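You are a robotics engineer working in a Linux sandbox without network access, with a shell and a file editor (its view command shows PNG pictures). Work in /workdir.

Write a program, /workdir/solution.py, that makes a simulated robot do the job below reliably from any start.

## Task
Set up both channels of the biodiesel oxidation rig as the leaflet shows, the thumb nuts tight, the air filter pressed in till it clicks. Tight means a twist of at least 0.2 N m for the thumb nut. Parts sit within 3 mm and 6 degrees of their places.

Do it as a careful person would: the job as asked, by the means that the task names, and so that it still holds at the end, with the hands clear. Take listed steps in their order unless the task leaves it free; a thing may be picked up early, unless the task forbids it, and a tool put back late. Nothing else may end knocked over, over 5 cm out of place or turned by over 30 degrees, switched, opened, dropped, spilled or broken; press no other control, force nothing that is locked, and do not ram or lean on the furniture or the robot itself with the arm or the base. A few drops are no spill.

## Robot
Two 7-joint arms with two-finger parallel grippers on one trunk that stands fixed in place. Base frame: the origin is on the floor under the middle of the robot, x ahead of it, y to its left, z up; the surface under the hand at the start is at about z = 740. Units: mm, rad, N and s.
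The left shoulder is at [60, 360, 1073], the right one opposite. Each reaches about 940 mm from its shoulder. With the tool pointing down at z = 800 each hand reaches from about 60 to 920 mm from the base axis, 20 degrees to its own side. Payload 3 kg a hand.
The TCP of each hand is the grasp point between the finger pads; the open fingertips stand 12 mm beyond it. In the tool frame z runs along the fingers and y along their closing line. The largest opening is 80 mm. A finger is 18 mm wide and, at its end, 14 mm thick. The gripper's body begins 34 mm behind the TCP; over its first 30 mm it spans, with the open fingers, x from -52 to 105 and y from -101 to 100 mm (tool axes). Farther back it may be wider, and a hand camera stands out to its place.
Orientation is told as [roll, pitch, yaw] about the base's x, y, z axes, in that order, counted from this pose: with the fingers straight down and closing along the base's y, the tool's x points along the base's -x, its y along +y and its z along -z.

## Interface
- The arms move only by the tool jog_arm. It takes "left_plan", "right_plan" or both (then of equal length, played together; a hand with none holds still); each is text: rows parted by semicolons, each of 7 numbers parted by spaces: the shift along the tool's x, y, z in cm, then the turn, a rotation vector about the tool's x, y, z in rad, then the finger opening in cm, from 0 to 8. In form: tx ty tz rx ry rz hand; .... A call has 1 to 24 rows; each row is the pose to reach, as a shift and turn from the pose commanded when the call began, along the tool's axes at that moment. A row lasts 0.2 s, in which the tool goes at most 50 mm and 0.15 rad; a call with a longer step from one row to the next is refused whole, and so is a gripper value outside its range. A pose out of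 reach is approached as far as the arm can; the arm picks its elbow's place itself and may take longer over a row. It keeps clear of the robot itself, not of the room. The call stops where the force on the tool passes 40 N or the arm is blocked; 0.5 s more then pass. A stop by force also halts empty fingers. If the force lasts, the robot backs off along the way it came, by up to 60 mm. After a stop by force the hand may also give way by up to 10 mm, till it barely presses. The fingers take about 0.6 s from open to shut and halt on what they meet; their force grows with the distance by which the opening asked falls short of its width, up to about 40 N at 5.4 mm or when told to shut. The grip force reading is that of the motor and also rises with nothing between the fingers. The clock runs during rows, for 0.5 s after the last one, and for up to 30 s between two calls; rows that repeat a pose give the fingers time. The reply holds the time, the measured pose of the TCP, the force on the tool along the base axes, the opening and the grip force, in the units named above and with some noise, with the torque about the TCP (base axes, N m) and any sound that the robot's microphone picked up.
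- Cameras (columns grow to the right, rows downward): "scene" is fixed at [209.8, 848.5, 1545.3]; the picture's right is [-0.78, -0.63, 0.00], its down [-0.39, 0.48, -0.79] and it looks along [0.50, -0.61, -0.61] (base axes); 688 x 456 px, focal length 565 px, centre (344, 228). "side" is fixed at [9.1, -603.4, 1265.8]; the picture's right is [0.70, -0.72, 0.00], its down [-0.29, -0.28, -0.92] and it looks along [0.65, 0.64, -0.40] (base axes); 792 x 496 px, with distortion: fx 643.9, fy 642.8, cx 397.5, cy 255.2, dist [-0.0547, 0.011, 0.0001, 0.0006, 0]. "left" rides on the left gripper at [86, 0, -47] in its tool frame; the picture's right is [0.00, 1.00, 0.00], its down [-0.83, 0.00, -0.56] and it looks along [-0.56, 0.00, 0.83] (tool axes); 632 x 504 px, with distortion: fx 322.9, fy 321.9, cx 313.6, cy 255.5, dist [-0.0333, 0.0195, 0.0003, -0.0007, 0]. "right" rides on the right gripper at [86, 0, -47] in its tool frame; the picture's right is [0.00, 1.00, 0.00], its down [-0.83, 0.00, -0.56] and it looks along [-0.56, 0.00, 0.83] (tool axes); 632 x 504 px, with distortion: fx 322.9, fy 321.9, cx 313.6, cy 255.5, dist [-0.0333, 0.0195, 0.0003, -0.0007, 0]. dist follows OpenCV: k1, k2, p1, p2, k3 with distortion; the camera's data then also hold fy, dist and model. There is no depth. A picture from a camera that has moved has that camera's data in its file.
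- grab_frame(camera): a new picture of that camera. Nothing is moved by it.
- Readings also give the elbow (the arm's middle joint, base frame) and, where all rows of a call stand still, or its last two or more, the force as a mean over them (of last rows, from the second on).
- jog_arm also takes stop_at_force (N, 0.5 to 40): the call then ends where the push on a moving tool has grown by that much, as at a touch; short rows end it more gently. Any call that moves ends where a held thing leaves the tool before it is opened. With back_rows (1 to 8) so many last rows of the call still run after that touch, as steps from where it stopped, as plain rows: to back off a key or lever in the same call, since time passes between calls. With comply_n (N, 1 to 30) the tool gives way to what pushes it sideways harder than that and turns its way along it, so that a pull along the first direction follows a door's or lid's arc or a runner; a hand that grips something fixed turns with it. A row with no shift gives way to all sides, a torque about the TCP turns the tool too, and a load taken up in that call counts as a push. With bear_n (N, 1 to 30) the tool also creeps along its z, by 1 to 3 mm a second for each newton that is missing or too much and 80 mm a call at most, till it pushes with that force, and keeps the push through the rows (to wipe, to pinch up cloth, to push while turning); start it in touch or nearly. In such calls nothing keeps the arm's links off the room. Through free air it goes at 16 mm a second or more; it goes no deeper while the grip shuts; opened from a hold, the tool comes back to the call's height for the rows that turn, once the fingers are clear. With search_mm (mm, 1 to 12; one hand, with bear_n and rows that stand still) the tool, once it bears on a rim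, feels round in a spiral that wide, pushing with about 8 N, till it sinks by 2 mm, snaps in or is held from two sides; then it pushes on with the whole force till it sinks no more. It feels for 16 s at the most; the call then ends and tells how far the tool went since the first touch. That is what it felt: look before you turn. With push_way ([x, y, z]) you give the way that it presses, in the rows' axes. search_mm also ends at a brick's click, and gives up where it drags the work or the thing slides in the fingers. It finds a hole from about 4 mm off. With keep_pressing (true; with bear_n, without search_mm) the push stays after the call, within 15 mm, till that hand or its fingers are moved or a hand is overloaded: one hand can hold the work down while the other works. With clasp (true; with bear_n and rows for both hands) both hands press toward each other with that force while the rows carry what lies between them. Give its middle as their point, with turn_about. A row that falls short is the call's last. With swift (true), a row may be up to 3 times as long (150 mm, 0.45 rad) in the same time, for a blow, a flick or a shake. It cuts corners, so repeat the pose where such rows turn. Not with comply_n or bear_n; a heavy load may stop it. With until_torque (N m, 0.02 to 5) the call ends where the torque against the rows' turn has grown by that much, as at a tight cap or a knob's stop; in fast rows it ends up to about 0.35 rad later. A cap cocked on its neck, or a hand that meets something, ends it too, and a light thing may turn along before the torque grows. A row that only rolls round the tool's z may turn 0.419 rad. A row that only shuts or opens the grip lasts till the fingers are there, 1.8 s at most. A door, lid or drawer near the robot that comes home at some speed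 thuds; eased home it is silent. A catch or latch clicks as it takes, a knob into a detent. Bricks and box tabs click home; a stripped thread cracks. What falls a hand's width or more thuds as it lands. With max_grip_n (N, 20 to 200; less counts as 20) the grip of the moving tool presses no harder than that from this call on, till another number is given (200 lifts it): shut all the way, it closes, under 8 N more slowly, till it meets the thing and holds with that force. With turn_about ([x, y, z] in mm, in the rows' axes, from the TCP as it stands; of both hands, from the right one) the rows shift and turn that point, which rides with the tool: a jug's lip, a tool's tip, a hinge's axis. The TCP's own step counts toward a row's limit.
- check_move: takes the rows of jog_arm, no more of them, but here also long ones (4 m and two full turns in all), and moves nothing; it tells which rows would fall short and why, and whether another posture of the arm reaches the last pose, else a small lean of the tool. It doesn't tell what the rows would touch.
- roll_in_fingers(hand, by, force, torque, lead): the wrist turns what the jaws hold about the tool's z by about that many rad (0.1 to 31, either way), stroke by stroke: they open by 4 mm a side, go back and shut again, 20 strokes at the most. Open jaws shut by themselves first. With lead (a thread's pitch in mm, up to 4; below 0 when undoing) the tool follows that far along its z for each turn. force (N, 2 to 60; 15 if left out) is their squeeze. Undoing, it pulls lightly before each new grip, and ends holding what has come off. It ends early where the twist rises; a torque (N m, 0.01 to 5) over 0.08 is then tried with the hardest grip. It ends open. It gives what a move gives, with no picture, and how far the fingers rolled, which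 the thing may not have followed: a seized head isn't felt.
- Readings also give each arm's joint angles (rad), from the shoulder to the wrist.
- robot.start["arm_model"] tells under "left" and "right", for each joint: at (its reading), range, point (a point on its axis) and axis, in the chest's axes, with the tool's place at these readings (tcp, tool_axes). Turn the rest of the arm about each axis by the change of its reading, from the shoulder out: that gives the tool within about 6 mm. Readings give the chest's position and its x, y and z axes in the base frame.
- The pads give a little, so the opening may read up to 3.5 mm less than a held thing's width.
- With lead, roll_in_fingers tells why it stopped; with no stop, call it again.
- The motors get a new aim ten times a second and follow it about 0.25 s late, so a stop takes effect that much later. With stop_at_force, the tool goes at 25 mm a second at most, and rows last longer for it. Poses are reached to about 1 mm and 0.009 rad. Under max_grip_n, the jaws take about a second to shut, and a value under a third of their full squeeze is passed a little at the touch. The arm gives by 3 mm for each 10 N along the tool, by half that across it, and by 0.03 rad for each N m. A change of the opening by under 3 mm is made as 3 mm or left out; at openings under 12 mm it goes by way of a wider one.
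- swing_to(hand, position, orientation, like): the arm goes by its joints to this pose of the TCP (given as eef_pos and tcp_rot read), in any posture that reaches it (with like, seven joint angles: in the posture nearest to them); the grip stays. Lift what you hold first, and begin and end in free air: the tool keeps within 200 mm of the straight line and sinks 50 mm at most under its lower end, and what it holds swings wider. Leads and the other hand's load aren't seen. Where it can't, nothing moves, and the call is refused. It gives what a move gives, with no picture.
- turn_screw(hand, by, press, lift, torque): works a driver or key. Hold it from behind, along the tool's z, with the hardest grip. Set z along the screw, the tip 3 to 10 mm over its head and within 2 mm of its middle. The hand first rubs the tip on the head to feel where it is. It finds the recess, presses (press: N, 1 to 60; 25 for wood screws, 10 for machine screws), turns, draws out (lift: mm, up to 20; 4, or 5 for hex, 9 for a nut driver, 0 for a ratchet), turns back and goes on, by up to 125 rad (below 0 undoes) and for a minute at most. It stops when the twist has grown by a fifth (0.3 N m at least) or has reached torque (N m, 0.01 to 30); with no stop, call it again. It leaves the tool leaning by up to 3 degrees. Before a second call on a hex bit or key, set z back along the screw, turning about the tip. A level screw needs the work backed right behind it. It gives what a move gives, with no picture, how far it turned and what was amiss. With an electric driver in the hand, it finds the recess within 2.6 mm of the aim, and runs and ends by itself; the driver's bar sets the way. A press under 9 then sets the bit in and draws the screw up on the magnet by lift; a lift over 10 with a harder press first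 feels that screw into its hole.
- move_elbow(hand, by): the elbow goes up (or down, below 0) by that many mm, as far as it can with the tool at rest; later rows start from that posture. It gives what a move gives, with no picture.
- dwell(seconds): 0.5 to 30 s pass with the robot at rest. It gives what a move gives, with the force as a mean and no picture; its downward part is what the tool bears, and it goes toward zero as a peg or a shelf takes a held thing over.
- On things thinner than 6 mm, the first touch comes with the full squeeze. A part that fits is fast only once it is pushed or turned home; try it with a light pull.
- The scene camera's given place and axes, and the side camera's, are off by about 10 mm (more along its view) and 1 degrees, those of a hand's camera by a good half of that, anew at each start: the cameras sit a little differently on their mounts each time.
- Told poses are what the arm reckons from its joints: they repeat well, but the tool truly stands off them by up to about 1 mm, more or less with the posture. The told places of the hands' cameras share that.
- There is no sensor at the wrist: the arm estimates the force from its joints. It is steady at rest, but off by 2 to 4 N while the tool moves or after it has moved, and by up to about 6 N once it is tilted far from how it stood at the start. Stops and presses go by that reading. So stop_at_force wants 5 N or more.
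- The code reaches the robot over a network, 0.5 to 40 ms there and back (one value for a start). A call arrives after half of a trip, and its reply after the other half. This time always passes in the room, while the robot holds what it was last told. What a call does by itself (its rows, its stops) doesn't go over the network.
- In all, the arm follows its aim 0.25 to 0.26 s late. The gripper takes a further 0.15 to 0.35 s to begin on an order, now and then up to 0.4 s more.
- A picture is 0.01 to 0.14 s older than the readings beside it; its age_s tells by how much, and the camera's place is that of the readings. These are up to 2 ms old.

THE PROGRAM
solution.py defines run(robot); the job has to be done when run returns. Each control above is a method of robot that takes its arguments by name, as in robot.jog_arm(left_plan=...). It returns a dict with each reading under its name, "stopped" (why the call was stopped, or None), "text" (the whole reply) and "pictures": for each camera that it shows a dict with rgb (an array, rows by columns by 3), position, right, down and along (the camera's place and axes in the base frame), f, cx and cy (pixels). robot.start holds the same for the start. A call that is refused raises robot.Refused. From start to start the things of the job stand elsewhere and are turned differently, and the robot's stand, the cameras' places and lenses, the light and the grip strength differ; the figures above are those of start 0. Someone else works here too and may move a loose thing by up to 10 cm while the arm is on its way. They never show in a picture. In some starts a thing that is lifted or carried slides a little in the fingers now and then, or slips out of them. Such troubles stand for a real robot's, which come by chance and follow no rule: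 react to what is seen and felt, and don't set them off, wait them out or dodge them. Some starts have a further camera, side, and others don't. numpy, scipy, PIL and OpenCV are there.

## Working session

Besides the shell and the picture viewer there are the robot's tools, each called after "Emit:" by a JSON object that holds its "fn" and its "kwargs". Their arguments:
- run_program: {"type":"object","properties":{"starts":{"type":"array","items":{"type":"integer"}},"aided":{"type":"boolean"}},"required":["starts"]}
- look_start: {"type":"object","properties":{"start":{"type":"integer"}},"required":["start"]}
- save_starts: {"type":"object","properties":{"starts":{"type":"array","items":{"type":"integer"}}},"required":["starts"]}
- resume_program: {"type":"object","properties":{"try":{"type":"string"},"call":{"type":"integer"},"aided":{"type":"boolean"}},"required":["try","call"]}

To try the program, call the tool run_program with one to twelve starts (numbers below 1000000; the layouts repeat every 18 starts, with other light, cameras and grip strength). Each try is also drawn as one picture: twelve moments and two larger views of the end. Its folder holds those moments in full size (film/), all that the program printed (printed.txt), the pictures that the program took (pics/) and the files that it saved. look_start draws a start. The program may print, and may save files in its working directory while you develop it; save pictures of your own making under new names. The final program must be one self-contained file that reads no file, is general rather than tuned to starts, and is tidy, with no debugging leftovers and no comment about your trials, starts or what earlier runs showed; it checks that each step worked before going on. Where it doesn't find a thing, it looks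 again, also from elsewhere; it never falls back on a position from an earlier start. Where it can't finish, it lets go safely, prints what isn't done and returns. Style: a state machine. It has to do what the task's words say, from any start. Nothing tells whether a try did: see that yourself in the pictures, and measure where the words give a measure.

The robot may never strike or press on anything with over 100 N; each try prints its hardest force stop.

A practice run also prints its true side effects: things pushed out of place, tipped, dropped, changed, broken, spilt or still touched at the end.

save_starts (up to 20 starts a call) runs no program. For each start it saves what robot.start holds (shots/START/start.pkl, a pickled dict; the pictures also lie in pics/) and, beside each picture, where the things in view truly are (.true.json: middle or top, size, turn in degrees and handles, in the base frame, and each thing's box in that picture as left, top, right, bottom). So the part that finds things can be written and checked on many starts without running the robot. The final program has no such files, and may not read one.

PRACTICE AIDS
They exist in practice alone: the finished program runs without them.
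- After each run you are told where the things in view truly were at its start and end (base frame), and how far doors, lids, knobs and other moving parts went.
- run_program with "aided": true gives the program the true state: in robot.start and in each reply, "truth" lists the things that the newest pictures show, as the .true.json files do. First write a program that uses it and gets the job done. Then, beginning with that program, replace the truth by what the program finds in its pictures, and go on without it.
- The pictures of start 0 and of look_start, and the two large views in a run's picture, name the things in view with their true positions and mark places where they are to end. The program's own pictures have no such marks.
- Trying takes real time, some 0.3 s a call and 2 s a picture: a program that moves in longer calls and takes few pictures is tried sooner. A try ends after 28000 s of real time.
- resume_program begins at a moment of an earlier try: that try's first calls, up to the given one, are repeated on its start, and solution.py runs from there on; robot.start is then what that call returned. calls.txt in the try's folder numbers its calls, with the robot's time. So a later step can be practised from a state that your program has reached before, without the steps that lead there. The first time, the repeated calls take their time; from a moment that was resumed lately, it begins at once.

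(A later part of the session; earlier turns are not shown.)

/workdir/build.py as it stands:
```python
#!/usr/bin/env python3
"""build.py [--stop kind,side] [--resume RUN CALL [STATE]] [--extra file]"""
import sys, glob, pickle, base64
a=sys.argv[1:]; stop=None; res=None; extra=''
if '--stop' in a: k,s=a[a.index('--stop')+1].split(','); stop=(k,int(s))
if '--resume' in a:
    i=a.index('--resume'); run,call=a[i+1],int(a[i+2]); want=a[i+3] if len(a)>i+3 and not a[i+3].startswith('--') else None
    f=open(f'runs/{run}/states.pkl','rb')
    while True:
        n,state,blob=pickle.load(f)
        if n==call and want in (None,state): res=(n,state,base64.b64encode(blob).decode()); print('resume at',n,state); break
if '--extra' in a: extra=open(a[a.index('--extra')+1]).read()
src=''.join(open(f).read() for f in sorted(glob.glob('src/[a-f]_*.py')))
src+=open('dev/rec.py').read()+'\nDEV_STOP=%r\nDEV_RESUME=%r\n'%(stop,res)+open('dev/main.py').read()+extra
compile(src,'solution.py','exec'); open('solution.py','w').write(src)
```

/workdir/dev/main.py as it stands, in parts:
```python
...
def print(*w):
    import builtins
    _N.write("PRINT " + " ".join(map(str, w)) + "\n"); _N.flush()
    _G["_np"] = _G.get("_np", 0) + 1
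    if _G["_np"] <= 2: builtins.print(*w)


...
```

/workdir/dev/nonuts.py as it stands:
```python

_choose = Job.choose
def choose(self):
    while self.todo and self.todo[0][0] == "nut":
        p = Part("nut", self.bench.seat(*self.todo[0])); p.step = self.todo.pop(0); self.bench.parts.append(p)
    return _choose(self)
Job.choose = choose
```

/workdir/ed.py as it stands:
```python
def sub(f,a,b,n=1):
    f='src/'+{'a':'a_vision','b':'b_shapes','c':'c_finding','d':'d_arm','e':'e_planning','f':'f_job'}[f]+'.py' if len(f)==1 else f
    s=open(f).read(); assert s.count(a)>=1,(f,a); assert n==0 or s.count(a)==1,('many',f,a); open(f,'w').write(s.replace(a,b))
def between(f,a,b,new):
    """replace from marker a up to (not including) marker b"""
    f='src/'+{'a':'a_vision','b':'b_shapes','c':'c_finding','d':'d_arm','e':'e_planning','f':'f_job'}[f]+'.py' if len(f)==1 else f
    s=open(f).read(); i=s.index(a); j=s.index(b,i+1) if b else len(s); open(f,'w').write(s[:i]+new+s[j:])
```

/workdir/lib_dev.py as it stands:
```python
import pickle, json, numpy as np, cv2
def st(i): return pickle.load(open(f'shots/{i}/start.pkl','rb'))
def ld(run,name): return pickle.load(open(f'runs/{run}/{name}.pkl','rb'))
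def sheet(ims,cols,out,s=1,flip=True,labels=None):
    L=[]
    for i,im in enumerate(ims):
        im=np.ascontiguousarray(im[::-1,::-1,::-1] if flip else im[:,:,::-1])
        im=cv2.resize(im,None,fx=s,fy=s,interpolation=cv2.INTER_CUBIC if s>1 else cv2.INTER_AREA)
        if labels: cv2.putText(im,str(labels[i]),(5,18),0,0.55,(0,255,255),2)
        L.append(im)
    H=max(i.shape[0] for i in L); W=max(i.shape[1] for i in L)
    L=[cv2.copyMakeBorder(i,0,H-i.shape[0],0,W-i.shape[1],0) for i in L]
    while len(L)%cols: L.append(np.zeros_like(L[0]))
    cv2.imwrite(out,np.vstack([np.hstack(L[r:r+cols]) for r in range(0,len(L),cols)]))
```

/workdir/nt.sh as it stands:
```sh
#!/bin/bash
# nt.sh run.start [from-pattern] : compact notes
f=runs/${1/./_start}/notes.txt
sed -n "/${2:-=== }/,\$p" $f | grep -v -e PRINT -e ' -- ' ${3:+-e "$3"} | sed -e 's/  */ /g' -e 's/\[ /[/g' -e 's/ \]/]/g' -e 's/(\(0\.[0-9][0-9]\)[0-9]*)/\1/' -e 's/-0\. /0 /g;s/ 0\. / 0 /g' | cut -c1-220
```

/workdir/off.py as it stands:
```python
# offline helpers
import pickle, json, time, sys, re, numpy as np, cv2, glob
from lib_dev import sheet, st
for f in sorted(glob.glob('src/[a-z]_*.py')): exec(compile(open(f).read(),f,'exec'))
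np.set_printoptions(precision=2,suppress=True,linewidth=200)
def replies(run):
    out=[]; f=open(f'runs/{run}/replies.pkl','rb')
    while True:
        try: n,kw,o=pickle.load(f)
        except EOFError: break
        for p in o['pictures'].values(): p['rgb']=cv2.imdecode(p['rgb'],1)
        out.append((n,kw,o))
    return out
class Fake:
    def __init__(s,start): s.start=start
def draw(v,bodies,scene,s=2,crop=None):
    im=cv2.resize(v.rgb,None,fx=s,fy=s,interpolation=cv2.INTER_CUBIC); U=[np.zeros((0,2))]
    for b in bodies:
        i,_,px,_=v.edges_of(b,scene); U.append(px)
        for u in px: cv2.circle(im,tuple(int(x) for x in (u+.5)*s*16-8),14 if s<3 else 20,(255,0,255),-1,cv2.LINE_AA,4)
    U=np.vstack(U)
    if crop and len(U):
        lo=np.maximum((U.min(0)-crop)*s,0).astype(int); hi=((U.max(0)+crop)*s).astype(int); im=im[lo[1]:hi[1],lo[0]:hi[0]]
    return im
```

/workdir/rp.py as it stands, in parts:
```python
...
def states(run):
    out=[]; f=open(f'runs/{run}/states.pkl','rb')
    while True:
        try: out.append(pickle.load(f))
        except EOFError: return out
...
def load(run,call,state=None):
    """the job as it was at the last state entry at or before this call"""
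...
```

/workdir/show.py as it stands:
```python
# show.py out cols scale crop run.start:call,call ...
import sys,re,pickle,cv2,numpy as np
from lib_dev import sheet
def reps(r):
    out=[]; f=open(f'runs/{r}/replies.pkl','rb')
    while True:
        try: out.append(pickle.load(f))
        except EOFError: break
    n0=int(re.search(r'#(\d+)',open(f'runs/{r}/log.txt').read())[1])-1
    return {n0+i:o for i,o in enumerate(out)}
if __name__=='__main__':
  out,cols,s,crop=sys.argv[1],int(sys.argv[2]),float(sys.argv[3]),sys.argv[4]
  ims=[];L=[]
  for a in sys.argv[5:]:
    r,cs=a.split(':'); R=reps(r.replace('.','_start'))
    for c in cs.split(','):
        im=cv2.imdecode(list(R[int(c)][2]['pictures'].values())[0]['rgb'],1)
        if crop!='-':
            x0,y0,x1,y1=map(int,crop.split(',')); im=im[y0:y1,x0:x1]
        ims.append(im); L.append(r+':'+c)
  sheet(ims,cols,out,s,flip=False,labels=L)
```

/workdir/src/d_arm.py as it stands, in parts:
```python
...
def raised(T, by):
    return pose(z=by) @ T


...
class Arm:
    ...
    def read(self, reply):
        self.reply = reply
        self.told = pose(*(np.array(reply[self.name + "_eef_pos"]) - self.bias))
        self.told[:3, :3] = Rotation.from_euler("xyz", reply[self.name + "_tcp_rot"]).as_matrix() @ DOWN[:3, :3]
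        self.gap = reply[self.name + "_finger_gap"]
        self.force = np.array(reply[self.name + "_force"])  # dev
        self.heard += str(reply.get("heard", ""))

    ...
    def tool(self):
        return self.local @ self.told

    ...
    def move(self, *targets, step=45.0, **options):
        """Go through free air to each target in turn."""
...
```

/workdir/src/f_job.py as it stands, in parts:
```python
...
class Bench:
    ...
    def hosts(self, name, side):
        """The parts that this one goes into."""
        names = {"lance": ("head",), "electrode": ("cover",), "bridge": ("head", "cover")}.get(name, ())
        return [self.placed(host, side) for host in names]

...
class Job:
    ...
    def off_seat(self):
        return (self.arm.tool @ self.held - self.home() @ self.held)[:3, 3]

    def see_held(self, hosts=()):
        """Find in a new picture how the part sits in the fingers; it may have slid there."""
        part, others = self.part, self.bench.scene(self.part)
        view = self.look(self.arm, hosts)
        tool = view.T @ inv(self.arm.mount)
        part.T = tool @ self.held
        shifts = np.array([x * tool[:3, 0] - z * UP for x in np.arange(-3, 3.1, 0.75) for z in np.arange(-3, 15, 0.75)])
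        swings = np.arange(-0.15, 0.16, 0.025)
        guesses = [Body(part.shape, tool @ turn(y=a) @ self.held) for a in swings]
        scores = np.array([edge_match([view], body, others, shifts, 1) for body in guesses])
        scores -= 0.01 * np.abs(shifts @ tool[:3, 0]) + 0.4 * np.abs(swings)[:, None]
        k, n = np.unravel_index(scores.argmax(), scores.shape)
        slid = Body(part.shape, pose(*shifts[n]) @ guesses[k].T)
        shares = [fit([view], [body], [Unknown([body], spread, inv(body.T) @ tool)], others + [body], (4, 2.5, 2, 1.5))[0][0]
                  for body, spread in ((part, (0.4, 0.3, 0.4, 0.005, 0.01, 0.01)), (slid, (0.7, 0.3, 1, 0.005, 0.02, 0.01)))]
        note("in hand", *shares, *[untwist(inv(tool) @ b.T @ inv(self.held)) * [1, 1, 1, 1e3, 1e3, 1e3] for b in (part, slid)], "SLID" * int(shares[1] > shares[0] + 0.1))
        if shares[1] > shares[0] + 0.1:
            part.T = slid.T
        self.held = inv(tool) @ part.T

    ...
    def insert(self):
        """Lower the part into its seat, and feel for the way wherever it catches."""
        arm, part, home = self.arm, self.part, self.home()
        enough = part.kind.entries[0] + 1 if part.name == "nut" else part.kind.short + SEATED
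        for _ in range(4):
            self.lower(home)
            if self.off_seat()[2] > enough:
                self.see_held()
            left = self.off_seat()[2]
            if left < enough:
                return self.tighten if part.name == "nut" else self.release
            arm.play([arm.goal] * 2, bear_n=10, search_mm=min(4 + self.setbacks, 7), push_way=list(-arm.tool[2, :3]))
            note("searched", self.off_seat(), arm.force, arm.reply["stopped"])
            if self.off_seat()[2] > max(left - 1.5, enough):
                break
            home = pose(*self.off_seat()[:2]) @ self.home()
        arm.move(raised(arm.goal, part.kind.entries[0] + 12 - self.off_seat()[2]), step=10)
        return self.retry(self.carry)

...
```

View /workdir/v/a.png

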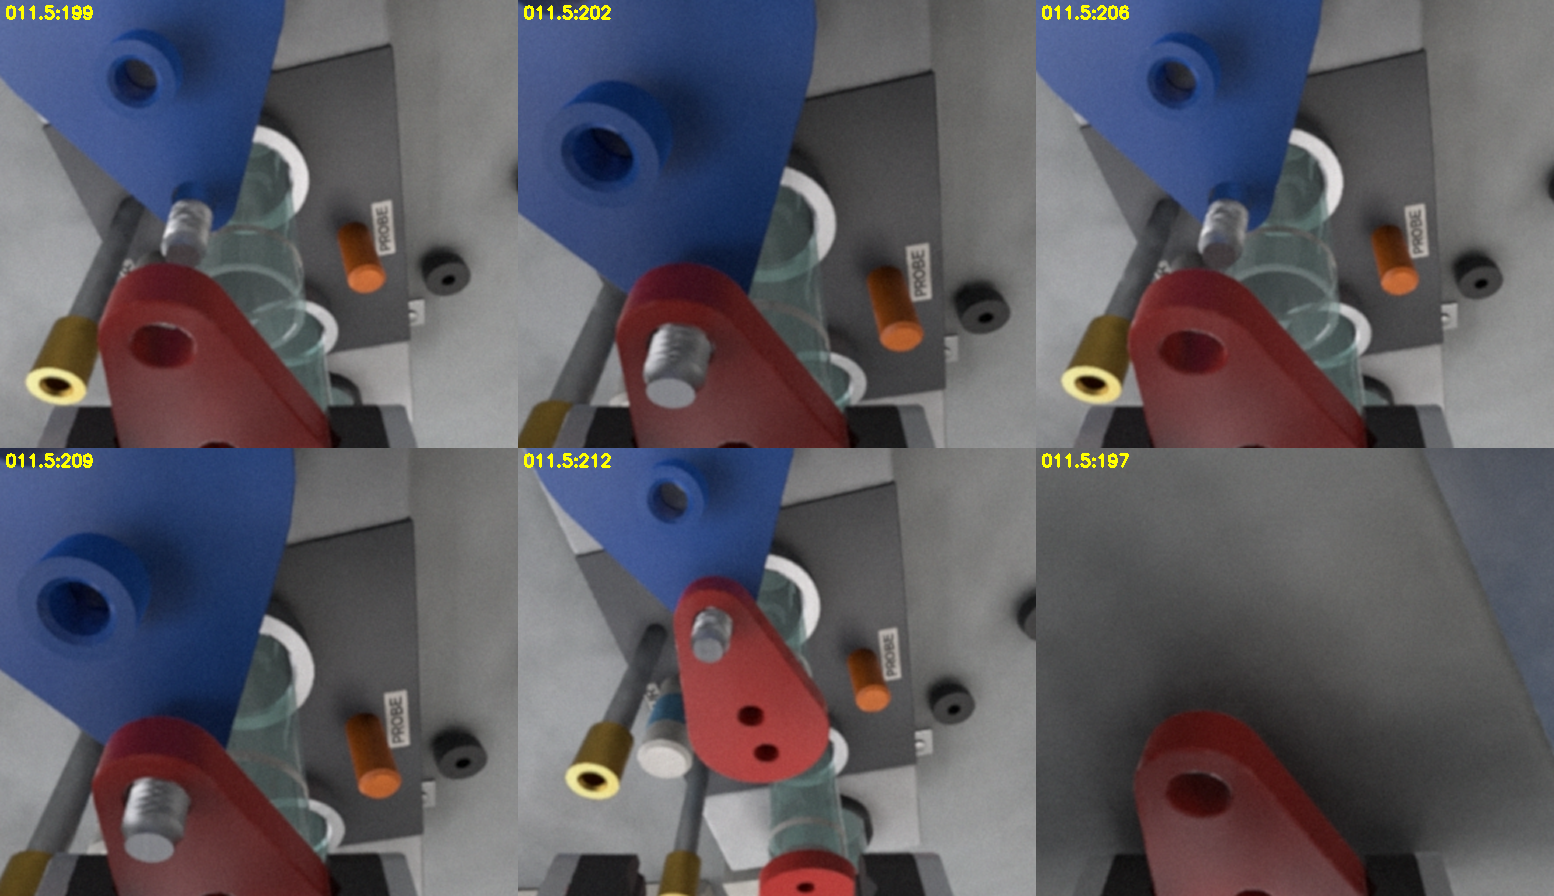

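```bash
cd /workdir && python3 - <<'EOF'
from ed import *
sub('f','scores -= 0.01 * np.abs(shifts @ tool[:3, 0]) + 0.4 * np.abs(swings)[:, None]','scores -= 0.05 * np.abs(shifts @ tool[:3, 0]) + 0.8 * np.abs(swings)[:, None]')
sub('f','(slid, (0.7, 0.3, 1, 0.005, 0.02, 0.01))','(slid, (0.3, 0.3, 1, 0.005, 0.015, 0.01))')
sub('f','''        arm.move(raised(arm.goal, part.kind.entries[0] + 12 - self.off_seat()[2]), step=10)
''','''        if self.off_seat()[2] < 5:
            return self.release
        arm.move(raised(arm.goal, part.kind.entries[0] + 12 - self.off_seat()[2]), step=10)
''')
EOF
cat > o9.py <<'EOF'
import rp
from rp import *
rp.VERB=True
for run in sys.argv[1:]:
    S=states(run.replace('.','_start'))
    for n,name,_ in S:
        if name in('align',):
            job=load(run,n,name); print(run,n,job.part.name,end=' ')
            job.see_held(job.bench.hosts(*job.todo[0]))
EOF
python3 o9.py 011.5 011.6 011.13 011.14 | sed 's/look.*//' | tr -d '\n' | sed 's/011\./\n011./g' | sed 's/  */ /g' | grep -e SLID -e head -e electrode; python3 build.py --extra dev/nonuts.py
```

```text
011.5 181 head in hand 0.88 0.88 [-0.1 0.06 0.09 0.03 -0.14 0.25] [-0.09 0.06 0.08 -0. -0.09 0.27] 
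011.5 198 head in hand 0.75 0.86 [-0.09 -0.14 0.11 -0.34 1.07 -4.07] [-0.83 -0.13 0.52 -0.37 -1.93 -2.15] SLID
011.5 205 head in hand 0.61 0.67 [-0.03 -0.18 -0.36 1.2 5.79 -2.92] [ 0.03 -0.06 -0.62 0.28 24.96 -1.91] 
011.5 248 electrode in hand 0.59 0.78 [ 0.18 0.15 0.27 -0.89 2.36 2.36] [ 0.12 0.14 2.24 -0.91 -1.72 1.33] SLID
011.5 262 electrode in hand 0.69 0.68 [-0. -0.06 0.01 0.56 1.24 0.01] [ -0.78 -0.05 -0.27 0.96 -53.81 -0.11] 
011.6 191 head in hand 0.78 0.77 [-0. -0.01 0. 0.39 -2.36 0.14] [-0.01 -0.01 0.01 0.28 -2.86 0.11] 
011.6 205 head in hand 0.79 0.82 [-0.02 0.05 0.16 -0.19 0.76 -0.73] [-0.77 0.04 0.76 -0.01 1.2 1.24] 
011.6 212 head in hand 0.61 0.62 [-0.03 0.04 -0.01 -0.44 -2.33 0.76] [-0.02 0.03 0.01 -0.21 -3.64 1.48] 
011.6 255 electrode in hand 0.92 0.92 [-0.04 0.04 0.04 0.35 -2.54 -1.45] [-0.04 0.04 0.04 0.24 -7.1 -1.71] 
011.6 269 electrode in hand 0.79 0.80 [-0.03 0.01 -0.05 -0.29 0.57 0.13] [-0.01 0.01 -0.07 -0.28 0.65 0.07] 
011.13 181 head in hand 0.96 0.96 [-0.04 0.03 0.03 -0.08 -2. -0.36] [-0.04 0.04 0.04 -0.13 -3.38 -0.16] 
011.13 198 head in hand 0.92 0.88 [-0.15 -0.01 0.06 -0.66 0.91 0.07] [-0.11 -0.01 0.05 -0.65 1.25 -0.16] 
011.13 245 electrode in hand 0.77 0.71 [-0.05 0. -0.08 -1.61 -0.78 2.62] [-0.28 0.02 -0.03 -1.84 -5.23 2.5 ] 
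011.13 259 electrode in hand 0.77 0.77 [-0.03 0.02 -0.03 -0.54 -2.62 -0.13] [-0.01 0.03 -0.05 -0.58 -4.72 -0.18] 
011.14 181 head in hand 0.90 0.89 [-0.04 0.05 -0.01 -0.22 -1.88 -0.78] [-0.03 0.05 -0.01 -0.3 -2.75 -0.82] 
011.14 208 head in hand 0.85 0.83 [-0.04 -0.05 0.05 -0.24 0.28 -1.94] [-0.03 -0.05 0.05 -0.2 0.44 -2.05] 
011.14 215 head in hand 0.92 0.91 [-0.04 -0.04 -0.07 0.3 -0.56 1.11] [-0.02 -0.04 -0.09 0.32 -0.77 1.18] 
011.14 259 electrode in hand 0.77 0.81 [-0.04 0.03 -0.05 0.28 -0.71 -0.61] [-0.03 0.02 -0.08 0.2 -4.81 -1.13] 
011.14 273 electrode in hand 0.79 0.78 [-0.03 0.03 0. 0.08 -1.59 -0.25] [-0.02 0.03 -0.01 0.07 -3.53 -0.29] 
```

Emit:
{"fn": "run_program", "kwargs": {"starts": [1,2,7,10,11,12,16,17]}}

```text
start 1: the program ran to its end; ended at 576 s after 345 calls; force stops 0; side effects: none; picture: runs/012_start1/film.png
truly, at the start (base frame, mm): heat sleeve middle [688.0, 245.0, 769.0], turned -97.0 degrees; reaction tube middle [775.0, 407.0, 806.0], turned -90.0 degrees; measuring cup middle [652.0, 408.0, 775.0], turned -83.0 degrees; cup cover middle [592.0, 290.0, 752.0], turned -106.0 degrees; tube head middle [563.0, 179.0, 747.0], turned 111.0 degrees; air lance middle [780.0, 300.0, 817.0], turned 0.0 degrees; electrode middle [757.0, -160.0, 788.0], turned -90.0 degrees; vapour bridge middle [807.0, -190.0, 796.0], turned -90.0 degrees; heat sleeve middle [682.0, -164.0, 769.0], turned -86.0 degrees; reaction tube middle [775.0, 347.0, 806.0], turned -90.0 degrees; measuring cup middle [635.0, -313.0, 775.0], turned -94.0 degrees; cup cover middle [590.0, -179.0, 752.0], turned 67.0 degrees; tube head middle [586.0, -79.0, 747.0], turned -89.0 degrees; air lance middle [780.0, 258.0, 817.0], turned 0.0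 degrees; electrode middle [757.0, -210.0, 788.0], turned -90.0 degrees; vapour bridge middle [807.0, -290.0, 796.0], turned -90.0 degrees
truly, at the end (base frame, mm): heat sleeve middle [725.0, 92.0, 779.0], turned 138.0 degrees; reaction tube middle [725.0, 92.0, 813.0], turned -159.0 degrees; measuring cup middle [724.0, 167.0, 830.0], turned -139.0 degrees; cup cover middle [725.0, 156.0, 870.0], turned -89.0 degrees; tube head middle [725.0, 104.0, 874.0], turned 90.0 degrees; air lance middle [750.0, 85.0, 850.0], turned 1.0 degrees; electrode middle [725.0, 176.0, 857.0], turned -73.0 degrees; vapour bridge middle [725.0, 127.0, 895.0], turned -90.0 degrees; heat sleeve middle [725.0, 8.0, 779.0], turned -41.0 degrees; reaction tube middle [725.0, 8.0, 813.0], turned -75.0 degrees; measuring cup middle [726.0, -67.0, 830.0], turned -48.0 degrees; cup cover middle [725.0, -56.0, 870.0], turned 91.0 degrees; tube head middle [724.0, -4.0, 874.0], turned -89.0 degrees; air lance middle [750.0, 15.0, 850.0], turned -1.0 degrees; electrode middle [726.0, -75.0, 857.0], turned -19.0 degrees; vapour bridge middle [725.0, -27.0, 895.0], turned 90.0 degrees

start 2: the program ran to its end; ended at 343 s after 223 calls; force stops 0; side effects: none; picture: runs/012_start2/film.png
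truly, at the start (base frame, mm): heat sleeve middle [703.0, 276.0, 769.0], turned -101.0 degrees; reaction tube middle [775.0, 407.0, 806.0], turned -90.0 degrees; measuring cup middle [646.0, 418.0, 775.0], turned -111.0 degrees; cup cover middle [612.0, 293.0, 752.0], turned -89.0 degrees; tube head middle [557.0, 164.0, 747.0], turned 91.0 degrees; air lance middle [780.0, 300.0, 817.0], turned 0.0 degrees; electrode middle [757.0, -160.0, 788.0], turned -90.0 degrees; vapour bridge middle [807.0, -190.0, 796.0], turned -90.0 degrees; heat sleeve middle [696.0, -159.0, 769.0], turned -92.0 degrees; reaction tube middle [775.0, 347.0, 806.0], turned -90.0 degrees; measuring cup middle [673.0, -237.0, 775.0], turned -93.0 degrees; cup cover middle [592.0, -223.0, 752.0], turned 95.0 degrees; tube head middle [579.0, -71.0, 747.0], turned -60.0 degrees; air lance middle [780.0, 258.0, 817.0], turned 0.0 degrees; electrode middle [757.0, -210.0, 788.0], turned -90.0 degrees; vapour bridge middle [807.0, -290.0, 796.0], turned -90.0 degrees
truly, at the end (base frame, mm): heat sleeve middle [725.0, 93.0, 779.0], turned 166.0 degrees; reaction tube middle [725.0, 92.0, 813.0], turned -161.0 degrees; measuring cup middle [726.0, 167.0, 830.0], turned -169.0 degrees; cup cover middle [612.0, 293.0, 752.0], turned -89.0 degrees; tube head middle [557.0, 164.0, 747.0], turned 91.0 degrees; air lance middle [780.0, 300.0, 817.0], turned 0.0 degrees; electrode middle [757.0, -160.0, 788.0], turned -90.0 degrees; vapour bridge middle [807.0, -190.0, 796.0], turned -90.0 degrees; heat sleeve middle [725.0, 9.0, 779.0], turned -49.0 degrees; reaction tube middle [724.0, 9.0, 813.0], turned -75.0 degrees; measuring cup middle [618.0, -144.0, 765.0], turned 157.0 degrees; cup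 cover middle [592.0, -223.0, 752.0], turned 95.0 degrees; tube head middle [579.0, -71.0, 747.0], turned -60.0 degrees; air lance middle [780.0, 258.0, 817.0], turned 0.0 degrees; electrode middle [757.0, -210.0, 788.0], turned -90.0 degrees; vapour bridge middle [807.0, -290.0, 796.0], turned -90.0 degrees
Not done: the measuring cup of channel B
Not done: the cup cover of channel B

start 7: the program ran to its end; ended at 543 s after 307 calls; force stops 0; side effects: none; picture: runs/012_start7/film.png
truly, at the start (base frame, mm): heat sleeve middle [662.0, 306.0, 769.0], turned -103.0 degrees; reaction tube middle [775.0, 407.0, 806.0], turned -90.0 degrees; measuring cup middle [570.0, 401.0, 775.0], turned -85.0 degrees; cup cover middle [578.0, 304.0, 752.0], turned -99.0 degrees; tube head middle [561.0, 166.0, 747.0], turned 109.0 degrees; air lance middle [780.0, 300.0, 817.0], turned 0.0 degrees; electrode middle [757.0, -160.0, 788.0], turned -90.0 degrees; vapour bridge middle [807.0, -190.0, 796.0], turned -90.0 degrees; heat sleeve middle [691.0, -188.0, 769.0], turned -116.0 degrees; reaction tube middle [775.0, 347.0, 806.0], turned -90.0 degrees; measuring cup middle [640.0, -299.0, 775.0], turned -114.0 degrees; cup cover middle [600.0, -186.0, 752.0], turned 106.0 degrees; tube head middle [564.0, -77.0, 747.0], turned -89.0 degrees; air lance middle [780.0, 258.0, 817.0], turned 0.0 degrees; electrode middle [757.0, -210.0, 788.0], turned -90.0 degrees; vapour bridge middle [807.0, -290.0, 796.0], turned -90.0 degrees
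truly, at the end (base frame, mm): heat sleeve middle [725.0, 92.0, 779.0], turned -160.0 degrees; reaction tube middle [725.0, 92.0, 813.0], turned -162.0 degrees; measuring cup middle [726.0, 167.0, 830.0], turned -143.0 degrees; cup cover middle [725.0, 156.0, 870.0], turned -90.0 degrees; tube head middle [726.0, 105.0, 874.0], turned 90.0 degrees; air lance middle [751.0, 85.0, 850.0], turned 0.0 degrees; electrode middle [726.0, 176.0, 857.0], turned -124.0 degrees; vapour bridge middle [726.0, 127.0, 895.0], turned -90.0 degrees; heat sleeve middle [724.0, 8.0, 779.0], turned -70.0 degrees; reaction tube middle [725.0, 8.0, 813.0], turned -75.0 degrees; measuring cup middle [725.0, -67.0, 830.0], turned -68.0 degrees; cup cover middle [726.0, -56.0, 870.0], turned 90.0 degrees; tube head middle [725.0, -4.0, 874.0], turned -90.0 degrees; air lance middle [750.0, 15.0, 850.0], turned 1.0 degrees; electrode middle [726.0, -75.0, 857.0], turned -22.0 degrees; vapour bridge middle [726.0, -27.0, 895.0], turned 90.0 degrees

start 10: the program ran to its end; ended at 994 s after 717 calls; force stops 0; side effects: none; picture: runs/012_start10/film.png
truly, at the start (base frame, mm): heat sleeve middle [685.0, 245.0, 769.0], turned -84.0 degrees; reaction tube middle [775.0, 407.0, 806.0], turned -90.0 degrees; measuring cup middle [610.0, 408.0, 775.0], turned -110.0 degrees; cup cover middle [565.0, 309.0, 752.0], turned -102.0 degrees; tube head middle [576.0, 203.0, 747.0], turned 80.0 degrees; air lance middle [780.0, 300.0, 817.0], turned 0.0 degrees; electrode middle [757.0, -160.0, 788.0], turned -90.0 degrees; vapour bridge middle [807.0, -190.0, 796.0], turned -90.0 degrees; heat sleeve middle [698.0, -160.0, 769.0], turned -107.0 degrees; reaction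 tube middle [775.0, 347.0, 806.0], turned -90.0 degrees; measuring cup middle [675.0, -308.0, 775.0], turned -116.0 degrees; cup cover middle [588.0, -196.0, 752.0], turned 89.0 degrees; tube head middle [593.0, -63.0, 747.0], turned -92.0 degrees; air lance middle [780.0, 258.0, 817.0], turned 0.0 degrees; electrode middle [757.0, -210.0, 788.0], turned -90.0 degrees; vapour bridge middle [807.0, -290.0, 796.0], turned -90.0 degrees
truly, at the end (base frame, mm): heat sleeve middle [725.0, 92.0, 779.0], turned 158.0 degrees; reaction tube middle [726.0, 93.0, 813.0], turned -160.0 degrees; measuring cup middle [724.0, 167.0, 830.0], turned -167.0 degrees; cup cover middle [565.0, 309.0, 752.0], turned -102.0 degrees; tube head middle [576.0, 203.0, 747.0], turned 80.0 degrees; air lance middle [780.0, 300.0, 817.0], turned 0.0 degrees; electrode middle [757.0, -160.0, 788.0], turned -90.0 degrees; vapour bridge middle [807.0, -190.0, 796.0], turned -90.0 degrees; heat sleeve middle [726.0, 8.0, 779.0], turned -62.0 degrees; reaction tube middle [726.0, 7.0, 813.0], turned -75.0 degrees; measuring cup middle [726.0, -67.0, 830.0], turned -72.0 degrees; cup cover middle [561.0, -250.0, 753.0], turned 81.0 degrees; tube head middle [593.0, -63.0, 747.0], turned -92.0 degrees; air lance middle [780.0, 258.0, 817.0], turned 0.0 degrees; electrode middle [757.0, -210.0, 788.0], turned -90.0 degrees; vapour bridge middle [807.0, -290.0, 796.0], turned -90.0 degrees
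Not done: the cup cover of channel B
Not done: the cup cover of channel A

start 11: the program ran to its end; ended at 86 s after 69 calls; force stops 0; side effects: none; picture: runs/012_start11/film.png
truly, at the start (base frame, mm): heat sleeve middle [674.0, 296.0, 769.0], turned -72.0 degrees; reaction tube middle [775.0, 407.0, 806.0], turned -90.0 degrees; measuring cup middle [591.0, 402.0, 775.0], turned -66.0 degrees; cup cover middle [587.0, 307.0, 752.0], turned -101.0 degrees; tube head middle [556.0, 149.0, 747.0], turned 91.0 degrees; air lance middle [780.0, 300.0, 817.0], turned 0.0 degrees; electrode middle [757.0, -160.0, 788.0], turned -90.0 degrees; vapour bridge middle [807.0, -190.0, 796.0], turned -90.0 degrees; heat sleeve middle [678.0, -156.0, 769.0], turned -106.0 degrees; reaction tube middle [775.0, 347.0, 806.0], turned -90.0 degrees; measuring cup middle [607.0, -321.0, 775.0], turned -74.0 degrees; cup cover middle [601.0, -186.0, 752.0], turned 81.0 degrees; tube head middle [562.0, -84.0, 747.0], turned -67.0 degrees; air lance middle [780.0, 258.0, 817.0], turned 0.0 degrees; electrode middle [757.0, -210.0, 788.0], turned -90.0 degrees; vapour bridge middle [807.0, -290.0, 796.0], turned -90.0 degrees
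truly, at the end (base frame, mm): heat sleeve middle [674.0, 296.0, 769.0], turned -72.0 degrees; reaction tube middle [775.0, 407.0, 806.0], turned -90.0 degrees; measuring cup middle [591.0, 402.0, 775.0], turned -66.0 degrees; cup cover middle [587.0, 307.0, 752.0], turned -101.0 degrees; tube head middle [556.0, 149.0, 747.0], turned 91.0 degrees; air lance middle [780.0, 300.0, 817.0], turned 0.0 degrees; electrode middle [757.0, -160.0, 788.0], turned -90.0 degrees; vapour bridge middle [807.0, -190.0, 796.0], turned -90.0 degrees; heat sleeve middle [678.0, -156.0, 769.0], turned -106.0 degrees; reaction tube middle [775.0, 347.0, 806.0], turned -90.0 degrees; measuring cup middle [607.0, -321.0, 775.0], turned -74.0 degrees; cup cover middle [601.0, -186.0, 752.0], turned 81.0 degrees; tube head middle [562.0, -84.0, 747.0], turned -67.0 degrees; air lance middle [780.0, 258.0, 817.0], turned 0.0 degrees; electrode middle [757.0, -210.0, 788.0], turned -90.0 degrees; vapour bridge middle [807.0, -290.0, 796.0], turned -90.0 degrees
Not done: the air filter
Not done: the temperature probe

start 12: the program ran to its end; ended at 580 s after 325 calls; force stops 0; side effects: none; picture: runs/012_start12/film.png
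truly, at the start (base frame, mm): heat sleeve middle [673.0, 236.0, 769.0], turned -55.0 degrees; reaction tube middle [775.0, 407.0, 806.0], turned -90.0 degrees; measuring cup middle [694.0, 429.0, 775.0], turned -86.0 degrees; cup cover middle [647.0, 340.0, 752.0], turned -94.0 degrees; tube head middle [569.0, 184.0, 747.0], turned 83.0 degrees; air lance middle [780.0, 300.0, 817.0], turned 0.0 degrees; electrode middle [757.0, -160.0, 788.0], turned -90.0 degrees; vapour bridge middle [807.0, -190.0, 796.0], turned -90.0 degrees; heat sleeve middle [664.0, -209.0, 769.0], turned -100.0 degrees; reaction tube middle [775.0, 347.0, 806.0], turned -90.0 degrees; measuring cup middle [652.0, -292.0, 775.0], turned -91.0 degrees; cup cover middle [574.0, -178.0, 752.0], turned 101.0 degrees; tube head middle [562.0, -84.0, 747.0], turned -99.0 degrees; air lance middle [780.0, 258.0, 817.0], turned 0.0 degrees; electrode middle [757.0, -210.0, 788.0], turned -90.0 degrees; vapour bridge middle [807.0, -290.0, 796.0], turned -90.0 degrees
truly, at the end (base frame, mm): heat sleeve middle [724.0, 92.0, 779.0], turned 175.0 degrees; reaction tube middle [725.0, 91.0, 813.0], turned -165.0 degrees; measuring cup middle [725.0, 166.0, 830.0], turned -144.0 degrees; cup cover middle [725.0, 155.0, 870.0], turned -90.0 degrees; tube head middle [725.0, 104.0, 874.0], turned 90.0 degrees; air lance middle [750.0, 85.0, 850.0], turned 0.0 degrees; electrode middle [724.0, 176.0, 857.0], turned -68.0 degrees; vapour bridge middle [725.0, 126.0, 895.0], turned -90.0 degrees; heat sleeve middle [725.0, 8.0, 779.0], turned -53.0 degrees; reaction tube middle [725.0, 7.0, 813.0], turned -76.0 degrees; measuring cup middle [725.0, -67.0, 830.0], turned -50.0 degrees; cup cover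 middle [725.0, -57.0, 870.0], turned 90.0 degrees; tube head middle [724.0, -5.0, 874.0], turned -89.0 degrees; air lance middle [750.0, 14.0, 850.0], turned 1.0 degrees; electrode middle [725.0, -77.0, 857.0], turned -20.0 degrees; vapour bridge middle [724.0, -28.0, 895.0], turned 90.0 degrees

start 16: the program ran to its end; ended at 1766 s after 1019 calls; force stops 10, the hardest at 48 N; side effects: none; picture: runs/012_start16/film.png
truly, at the start (base frame, mm): heat sleeve middle [704.0, 262.0, 769.0], turned -89.0 degrees; reaction tube middle [775.0, 407.0, 806.0], turned -90.0 degrees; measuring cup middle [672.0, 402.0, 775.0], turned -101.0 degrees; cup cover middle [597.0, 308.0, 752.0], turned -114.0 degrees; tube head middle [602.0, 184.0, 747.0], turned 84.0 degrees; air lance middle [780.0, 300.0, 817.0], turned 0.0 degrees; electrode middle [757.0, -160.0, 788.0], turned -90.0 degrees; vapour bridge middle [807.0, -190.0, 796.0], turned -90.0 degrees; heat sleeve middle [706.0, -176.0, 769.0], turned -88.0 degrees; reaction tube middle [775.0, 347.0, 806.0], turned -90.0 degrees; measuring cup middle [664.0, -331.0, 775.0], turned -107.0 degrees; cup cover middle [576.0, -241.0, 752.0], turned 81.0 degrees; tube head middle [611.0, -119.0, 747.0], turned -106.0 degrees; air lance middle [780.0, 258.0, 817.0], turned 0.0 degrees; electrode middle [757.0, -210.0, 788.0], turned -90.0 degrees; vapour bridge middle [807.0, -290.0, 796.0], turned -90.0 degrees
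truly, at the end (base frame, mm): heat sleeve middle [725.0, 93.0, 779.0], turned 178.0 degrees; reaction tube middle [725.0, 93.0, 813.0], turned -168.0 degrees; measuring cup middle [726.0, 166.0, 830.0], turned -158.0 degrees; cup cover middle [726.0, 156.0, 870.0], turned -90.0 degrees; tube head middle [725.0, 105.0, 874.0], turned 90.0 degrees; air lance middle [646.0, 48.0, 799.0], turned 93.0 degrees; electrode middle [757.0, -160.0, 788.0], turned -90.0 degrees; vapour bridge middle [807.0, -190.0, 796.0], turned -90.0 degrees; heat sleeve middle [725.0, 7.0, 779.0], turned -38.0 degrees; reaction tube middle [725.0, 7.0, 813.0], turned -73.0 degrees; measuring cup middle [725.0, -67.0, 830.0], turned -62.0 degrees; cup cover middle [725.0, -56.0, 870.0], turned 88.0 degrees; tube head middle [725.0, -5.0, 874.0], turned -90.0 degrees; air lance middle [750.0, 14.0, 850.0], turned 1.0 degrees; electrode middle [757.0, -210.0, 788.0], turned -90.0 degrees; vapour bridge middle [807.0, -290.0, 796.0], turned -90.0 degrees
Not done: the air lance of channel A
Not done: the electrode of channel A

start 17: the program ran to its end; ended at 548 s after 316 calls; force stops 0; side effects: none; picture: runs/012_start17/film.png
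truly, at the start (base frame, mm): heat sleeve middle [676.0, 285.0, 769.0], turned -77.0 degrees; reaction tube middle [775.0, 407.0, 806.0], turned -90.0 degrees; measuring cup middle [624.0, 429.0, 775.0], turned -104.0 degrees; cup cover middle [575.0, 278.0, 752.0], turned -89.0 degrees; tube head middle [591.0, 190.0, 747.0], turned 80.0 degrees; air lance middle [780.0, 300.0, 817.0], turned 0.0 degrees; electrode middle [757.0, -160.0, 788.0], turned -90.0 degrees; vapour bridge middle [807.0, -190.0, 796.0], turned -90.0 degrees; heat sleeve middle [681.0, -186.0, 769.0], turned -108.0 degrees; reaction tube middle [775.0, 347.0, 806.0], turned -90.0 degrees; measuring cup middle [656.0, -305.0, 775.0], turned -89.0 degrees; cup cover middle [566.0, -250.0, 752.0], turned 102.0 degrees; tube head middle [584.0, -63.0, 747.0], turned -58.0 degrees; air lance middle [780.0, 258.0, 817.0], turned 0.0 degrees; electrode middle [757.0, -210.0, 788.0], turned -90.0 degrees; vapour bridge middle [807.0, -290.0, 796.0], turned -90.0 degrees
truly, at the end (base frame, mm): heat sleeve middle [725.0, 92.0, 779.0], turned -132.0 degrees; reaction tube middle [725.0, 92.0, 813.0], turned -160.0 degrees; measuring cup middle [726.0, 167.0, 830.0], turned -167.0 degrees; cup cover middle [726.0, 155.0, 870.0], turned -91.0 degrees; tube head middle [725.0, 104.0, 874.0], turned 90.0 degrees; air lance middle [750.0, 85.0, 850.0], turned 0.0 degrees; electrode middle [726.0, 176.0, 857.0], turned -125.0 degrees; vapour bridge middle [726.0, 127.0, 895.0], turned -91.0 degrees; heat sleeve middle [725.0, 9.0, 779.0], turned -61.0 degrees; reaction tube middle [725.0, 8.0, 813.0], turned -76.0 degrees; measuring cup middle [725.0, -67.0, 830.0], turned -45.0 degrees; cup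 cover middle [725.0, -56.0, 870.0], turned 90.0 degrees; tube head middle [726.0, -4.0, 874.0], turned -91.0 degrees; air lance middle [751.0, 15.0, 850.0], turned -1.0 degrees; electrode middle [726.0, -75.0, 857.0], turned -22.0 degrees; vapour bridge middle [725.0, -26.0, 895.0], turned 89.0 degrees
```

```bash
cd /workdir; cat > sum.sh <<'EOF'
#!/bin/bash
# sum.sh run : events
for d in runs/$1_start*; do echo "## $d: $(awk '/^===/{s=$2 $3} /SETBACK/{printf "%s%s@%s:%s ", (s!=p?s:""), "", $1, $4; p=s} /SLID/{printf "[slid %s@%s] ", s, $1}' $d/notes.txt | tr -d "[]'()" | cut -c1-600)"; done
EOF
chmod +x sum.sh; ./sum.sh 012; cat > slips.py <<'EOF'
import sys,glob,re,numpy as np
from show import reps
for d in sorted(sum([glob.glob(f'runs/{r}_start*') for r in sys.argv[1:]],[])):
    if 'left the tool' not in open(d+'/log.txt').read(): continue
    R=reps(d[5:]); steps=[(int(m[2]),m[1]) for m in re.finditer(r"=== \[\((.*?)\)\] call (\d+)",open(d+'/notes.txt').read())]
    for n,(name,kw,o) in R.items():
        if o.get('stopped') and 'left the tool' in o['stopped']:
            a='left' if 'left_plan' in kw else 'right'; k=n-1
            while a+'_eef_pos' not in R[k][2]: k-=1
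            p0,p1=np.array(R[k][2][a+'_eef_pos']),np.array(o[a+'_eef_pos'])
            print(d[5:],n,[s for c,s in steps if c<=n][-1],a,'from',p0,'moved',(p1-p0).round(),'dt %.1f'%(o['time_s']-R[k][2]['time_s']),o['stopped'][11:18],'of',kw[a+'_plan'].count(';')+1,'gap',o[a+'_finger_gap'],o.get('heard'))
EOF
python3 slips.py 010 012
```

```text
## runs/012_start1: filter,0@28:search @32:search @36:search @40:search @44:search @48:search @52:search @56:search @60:search slid cover,-1@193 head,-1@241:choose 
## runs/012_start10: cover,-1@156:recover @156:search @220:search @282:search @344:search @406:search @468:search @530:search @592:search @654:search @716:search 
## runs/012_start11: filter,0@28:search @32:search @36:search @40:search @44:search @48:search @52:search @56:search @60:search @64:search @68:search 
## runs/012_start12: head,1@189:choose head,-1@216:choose slid electrode,1@270 
## runs/012_start16: slid sleeve,-1@71 slid cover,-1@157 cover,1@170:recover @170:search head,1@196:choose lance,1@260:search @334:back_off @410:back_off @486:back_off @562:back_off @638:back_off @714:back_off @790:back_off @866:back_off @942:back_off @1018:back_off 
## runs/012_start17: head,1@189:choose 
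## runs/012_start2: cup,-1@139:recover @139:search 
## runs/012_start7: head,-1@203:choose slid head,-1@214 
010_start5 109 'tube', 1 left from [774.9 408.  857.5] moved [ 1.  0. 99.] dt 1.4 row 4 ( of 21 gap 0.0 None
010_start6 69 'sleeve', -1 right from [ 658.4 -181.4  800.1] moved [  0.   0. 102.] dt 1.6 row 4 ( of 17 gap 0.0 None
012_start10 156 'cover', -1 right from [ 589.  -206.6  756.3] moved [ -1.  -0. 166.] dt 2.1 row 6 ( of 15 gap 0.0 None
012_start16 170 'cover', 1 left from [601.1 316.9 755.9] moved [  0.  -0. 137.] dt 1.9 row 5 ( of 15 gap 0.0 None
012_start2 139 'cup', -1 right from [ 673.6 -237.   803.2] moved [  0.  -0. 120.] dt 1.6 row 4 ( of 17 gap 0.0 None
```

```bash
cd /workdir && ./nt.sh 012.11 "=== " | head -14;  ./nt.sh 012.10 "=== ..'cover" | head -40;  ./nt.sh 012.16 "=== ..'lance', 1" | head -30; python3 - <<'EOF'
import sys
sys.path.insert(0,'.')
from show import reps
for r,a,b in (('012_start10',154,170),('012_start16',252,275),('012_start2',137,150),('012_start11',26,34)):
    R=reps(r); print(r,[n for n in range(a,b) if R[n][0]=='grab_frame'])
EOF
```

```text
=== [('filter', 0)] call 26 t=38
 26 plan right False 0.65 [758.15 -320.97 831.88] 0.04 [776.42 49.12 852.88] -2.31 0.16
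 28 look [-0.11 0.11 -0.01 -0.16 -0.2 0.12] [0. 0 0.84] [0. 0 101.]
 28 SETBACK 1 search
 30 look [-0.22 0.06 0.05 -0.11 -0.62 0.03] [0. 0 0.84] [0. 0 116.]
 30 search ['filter'] [758.15 -320.97 799.63] 0
 30 in hole filter 0.88 [-0.44 -0.11 0.01 0 0.01 -0.]
=== [('filter', 0)] call 30 t=47
 30 plan right False 0.65 [758.14 -321.04 831.89] 0.04 [776.42 49.12 852.88] -2.31 0.16
 32 look [-0.22 0.13 0.12 -0.15 -0.62 0.11] [0. 0 0.83] [0. 0 102.]
 32 SETBACK 2 search
 34 look [-0.16 0.12 0.11 -0.25 -0.57 0.1] [1. 0 0.85] [3. 0 116.]
 34 search ['filter'] [757.92 -321.06 799.64] 0
 34 in hole filter 0.92 [-0.52 -0.14 0.01 0 0.01 0.]
=== [('cover', -1)] call 149 t=249
 149 plan right False 6.73 [587.83 -208.93 756.51] -1.60 [725.03 -69.15 874.51] -1.57 0.00
 151 look [-0.01 0.03 -0.01 -0.07 0.01 0.06] [0. 0 1.] [0. 0 11.]
 151 located 0.87 [0.39 0.17 0 0. 0 3.38]
 153 down None [-0.34 0.39 0.14 0 -0.01 -0.]
 154 gap 52.90 [-0.6 -3.2 -0.1]
 155 look [0. 0 0. 0 0 -0.] [0. 0 0.] [0. 0 0.]
 155 gripped [0.93] [184.] [0.65 0.14 -0.01 0 0. 1.47] [-0.02 0.11 -0.1]
 156 SETBACK 1 recover
 156 SETBACK 2 search
 158 look [-0.17 -0.15 -0.09 0.52 -1.14 -0.3] [0.71 0.93 0.85] [330. 14. 65.]
 158 search ['cover'] [587.66 -198.1 781.46] 0
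 158 standing cover 0.57 [555.68 -261.59 740. 0 0. 1.24] False
 158 standing head 0.47 [583.42 -82.59 740. 0 0. 0.96] False
 158 standing nut 0.58 [716.07 -248.93 740. 0 0. 0.] False
 160 look [0.06 -0.13 0.06 0.41 0.24 -0.01] [0.7 1. 0.96] [272. 1. 56.]
 160 search ['cover'] [587.66 -198.1 781.46] 1.30
 160 standing cover 0.54 [559.08 -262.92 740. 0 0. 1.42] False
 160 standing head 0.44 [596.95 -91.46 740. 0 0. 2.1] False
 160 standing nut 0.56 [721.17 -249.7 740. 0 0. 0.] False
 162 look [-0.06 0.34 0.01 -0.77 -0.21 0.56] [0.84 0 0.82] [80. 0 91.]
 162 search ['cover'] [587.66 -198.1 781.46] -1.30
 162 standing cover 0.44 [558.08 -259.68 740. 0 0. 1.] False
 164 look [-0.18 -0.06 -0.09 0.34 -1.13 -0.19] [0.67 1. 0.84] [250. 10. 68.]
 164 search ['cover'] [604.78 -176.87 760.01] 0
 166 look [-0.18 0.08 0.08 -0.15 -0.62 0.36] [0.61 0 0.88] [98. 0 48.]
 166 search ['cover'] [604.43 -326.87 760.01] 0
 166 standing cover 0.52 [558.53 -263.06 740. 0 0. 1.41] False
 168 look [-0.09 0.02 -0.28 0.13 -0.75 0.34] [0.77 0 0.88] [273. 0 113.]
 168 search ['cover'] [744.78 -177.2 760.01] 0
 170 look [-0.17 -0.02 -0.01 0.21 -0.94 0.25] [0.69 0.85 0.72] [218. 61. 69.]
 170 search ['cover'] [605.13 -26.88 760.01] 0
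 170 standing head 0.40 [584.27 -80.74 740. 0 0. 0.96] False
 172 look [-0.2 0.06 0.07 -0.08 -0.57 0.16] [0. 0 0.86] [0. 0 115.]
 172 search ['cover'] [744.43 -327.2 760.01] 0
 174 look [0.03 0.08 0.2 0.26 -0.78 -0.28] [0.77 0.89 0.6] [480. 35. 71.]
 174 search ['cover'] [745.13 -27.2 760.01] 0
 177 look [-0.09 0.31 0.21 -0.64 -0.61 0.28] [0.84 1. 0.87] [203. 77. 39.]
 177 search ['cover'] [605.48 123.12 760.01] 0
 179 look [-0.07 -0.09 0.21 -0.11 -0.99 0.4] [0.74 0.88 0.77] [511. 74. 23.]
=== [('lance', 1)] call 242 t=414
 242 plan left False 9.89 [778.81 301.06 887.44] 0.00 [750.02 85.9 918.44] -0.01 0.00
 244 look [-0.18 0.35 0.36 -0.78 -0.35 -0.59] [0.56 0.87 0.] [127. 125. 0.]
 244 located 0.93 [1.55 -0.02 0 0.41 -1.95 5.65]
 246 down None [-0.32 -0.02 -0.26 0 0 -0.]
 247 gap 11.30 [-1. -1.4 1.]
 248 look [-0.18 0.23 0.3 -0.41 -0.33 -0.46] [0.69 0.85 0.] [52. 125. 0.]
 248 gripped [0.84] [86.] [-0.34 0.11 0 -1.6 -1.91 3.52] [0.77 0.42 0.46]
 250 look [-0.16 0.24 0.03 -0.84 -0.72 0.36] [0.78 0.97 0.33 0.93] [315. 66. 36. 113.] [-0.1 -0.1 0 0. 0 0.]
 250 in hand 0.81 0.80 [0.03 -0.01 0.05 -0.12 -0.28 -0.93] [0.01 0 0.98 -0.35 -22.98 -0.53] 
 251 hover [-0.22 -0.11 108.64]
 252 lowered True [0.29 0.57 105.74] [-1.2 0.3 -0.2]
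 253 look [-0.22 0.16 -0.01 -0.56 -0.78 0.4] [0.79 0.91 0.29] [321. 61. 34.]
 253 in hand 0.81 0.75 [-0.01 -0.01 -0.08 0.5 2.37 0.] [-0.05 -0.01 0.22 -0.54 25.4 -2.35] 
 254 searched [1.28 2.11 99.61] [-0.2 -1.2 6.9] None
 255 lowered True [1.54 3.67 4.99] [-1.1 -0.4 -0.6]
 256 look [-0.37 0.16 0.1 -0.44 -0.54 0.2] [0.81 0.83 0.25] [307. 6. 4.]
 256 in hand 0.31 0.40 [-0.05 -0.02 -0.34 0.15 0.74 0.08] [-0.1 -0.03 -3.66 0.6 2.54 0.1] 
 257 searched [-8.7 3.73 -12.85] [-2.1 -0.3 1.3] stopped in row 2 (left hand): it sank and bears again, or is held from two sides; the commanded pose is now the measured one
 257 lowered False [-8.7 3.73 -12.85] [-2.1 -0.3 1.3]
 260 look [-0.25 0.33 0.2 -0.83 -0.41 0.2] [0.77 0.94 0.14] [339. 20. 21.]
 260 check 0.20 83.00 [0.22 -0.01 0.08 0.62 4.14 -2.17]
 260 SETBACK 1 search
 262 look [0.13 0.28 0.01 -0.82 0.11 0.36] [0.79 0.7 0.46] [414. 79. 41.]
 262 search ['lance'] [750.6 85.74 849.32] 0
 264 look [-0.15 0.18 0 -0.47 -0.34 -0.15] [0.84 0.89 0.] [280. 69. 20.]
 264 search ['lance'] [750.6 85.74 849.32] 1.30
 266 look [0.02 0.09 0.06 -0.1 0.12 0.18] [0.84 0 0.57] [356. 0 35.]
 266 search ['lance'] [750.6 85.74 849.32] -1.30
 268 look [-0.08 0.22 0.13 -0.47 -0.22 0.51] [0.71 0.72 0.6] [379. 75. 16.]
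012_start10 [155, 158, 160, 162, 164, 166, 168]
012_start16 [253, 256, 260, 262, 264, 266, 268, 271, 274]
012_start2 [138, 141, 143, 145, 147, 149]
012_start11 [26, 28, 30, 32]
```

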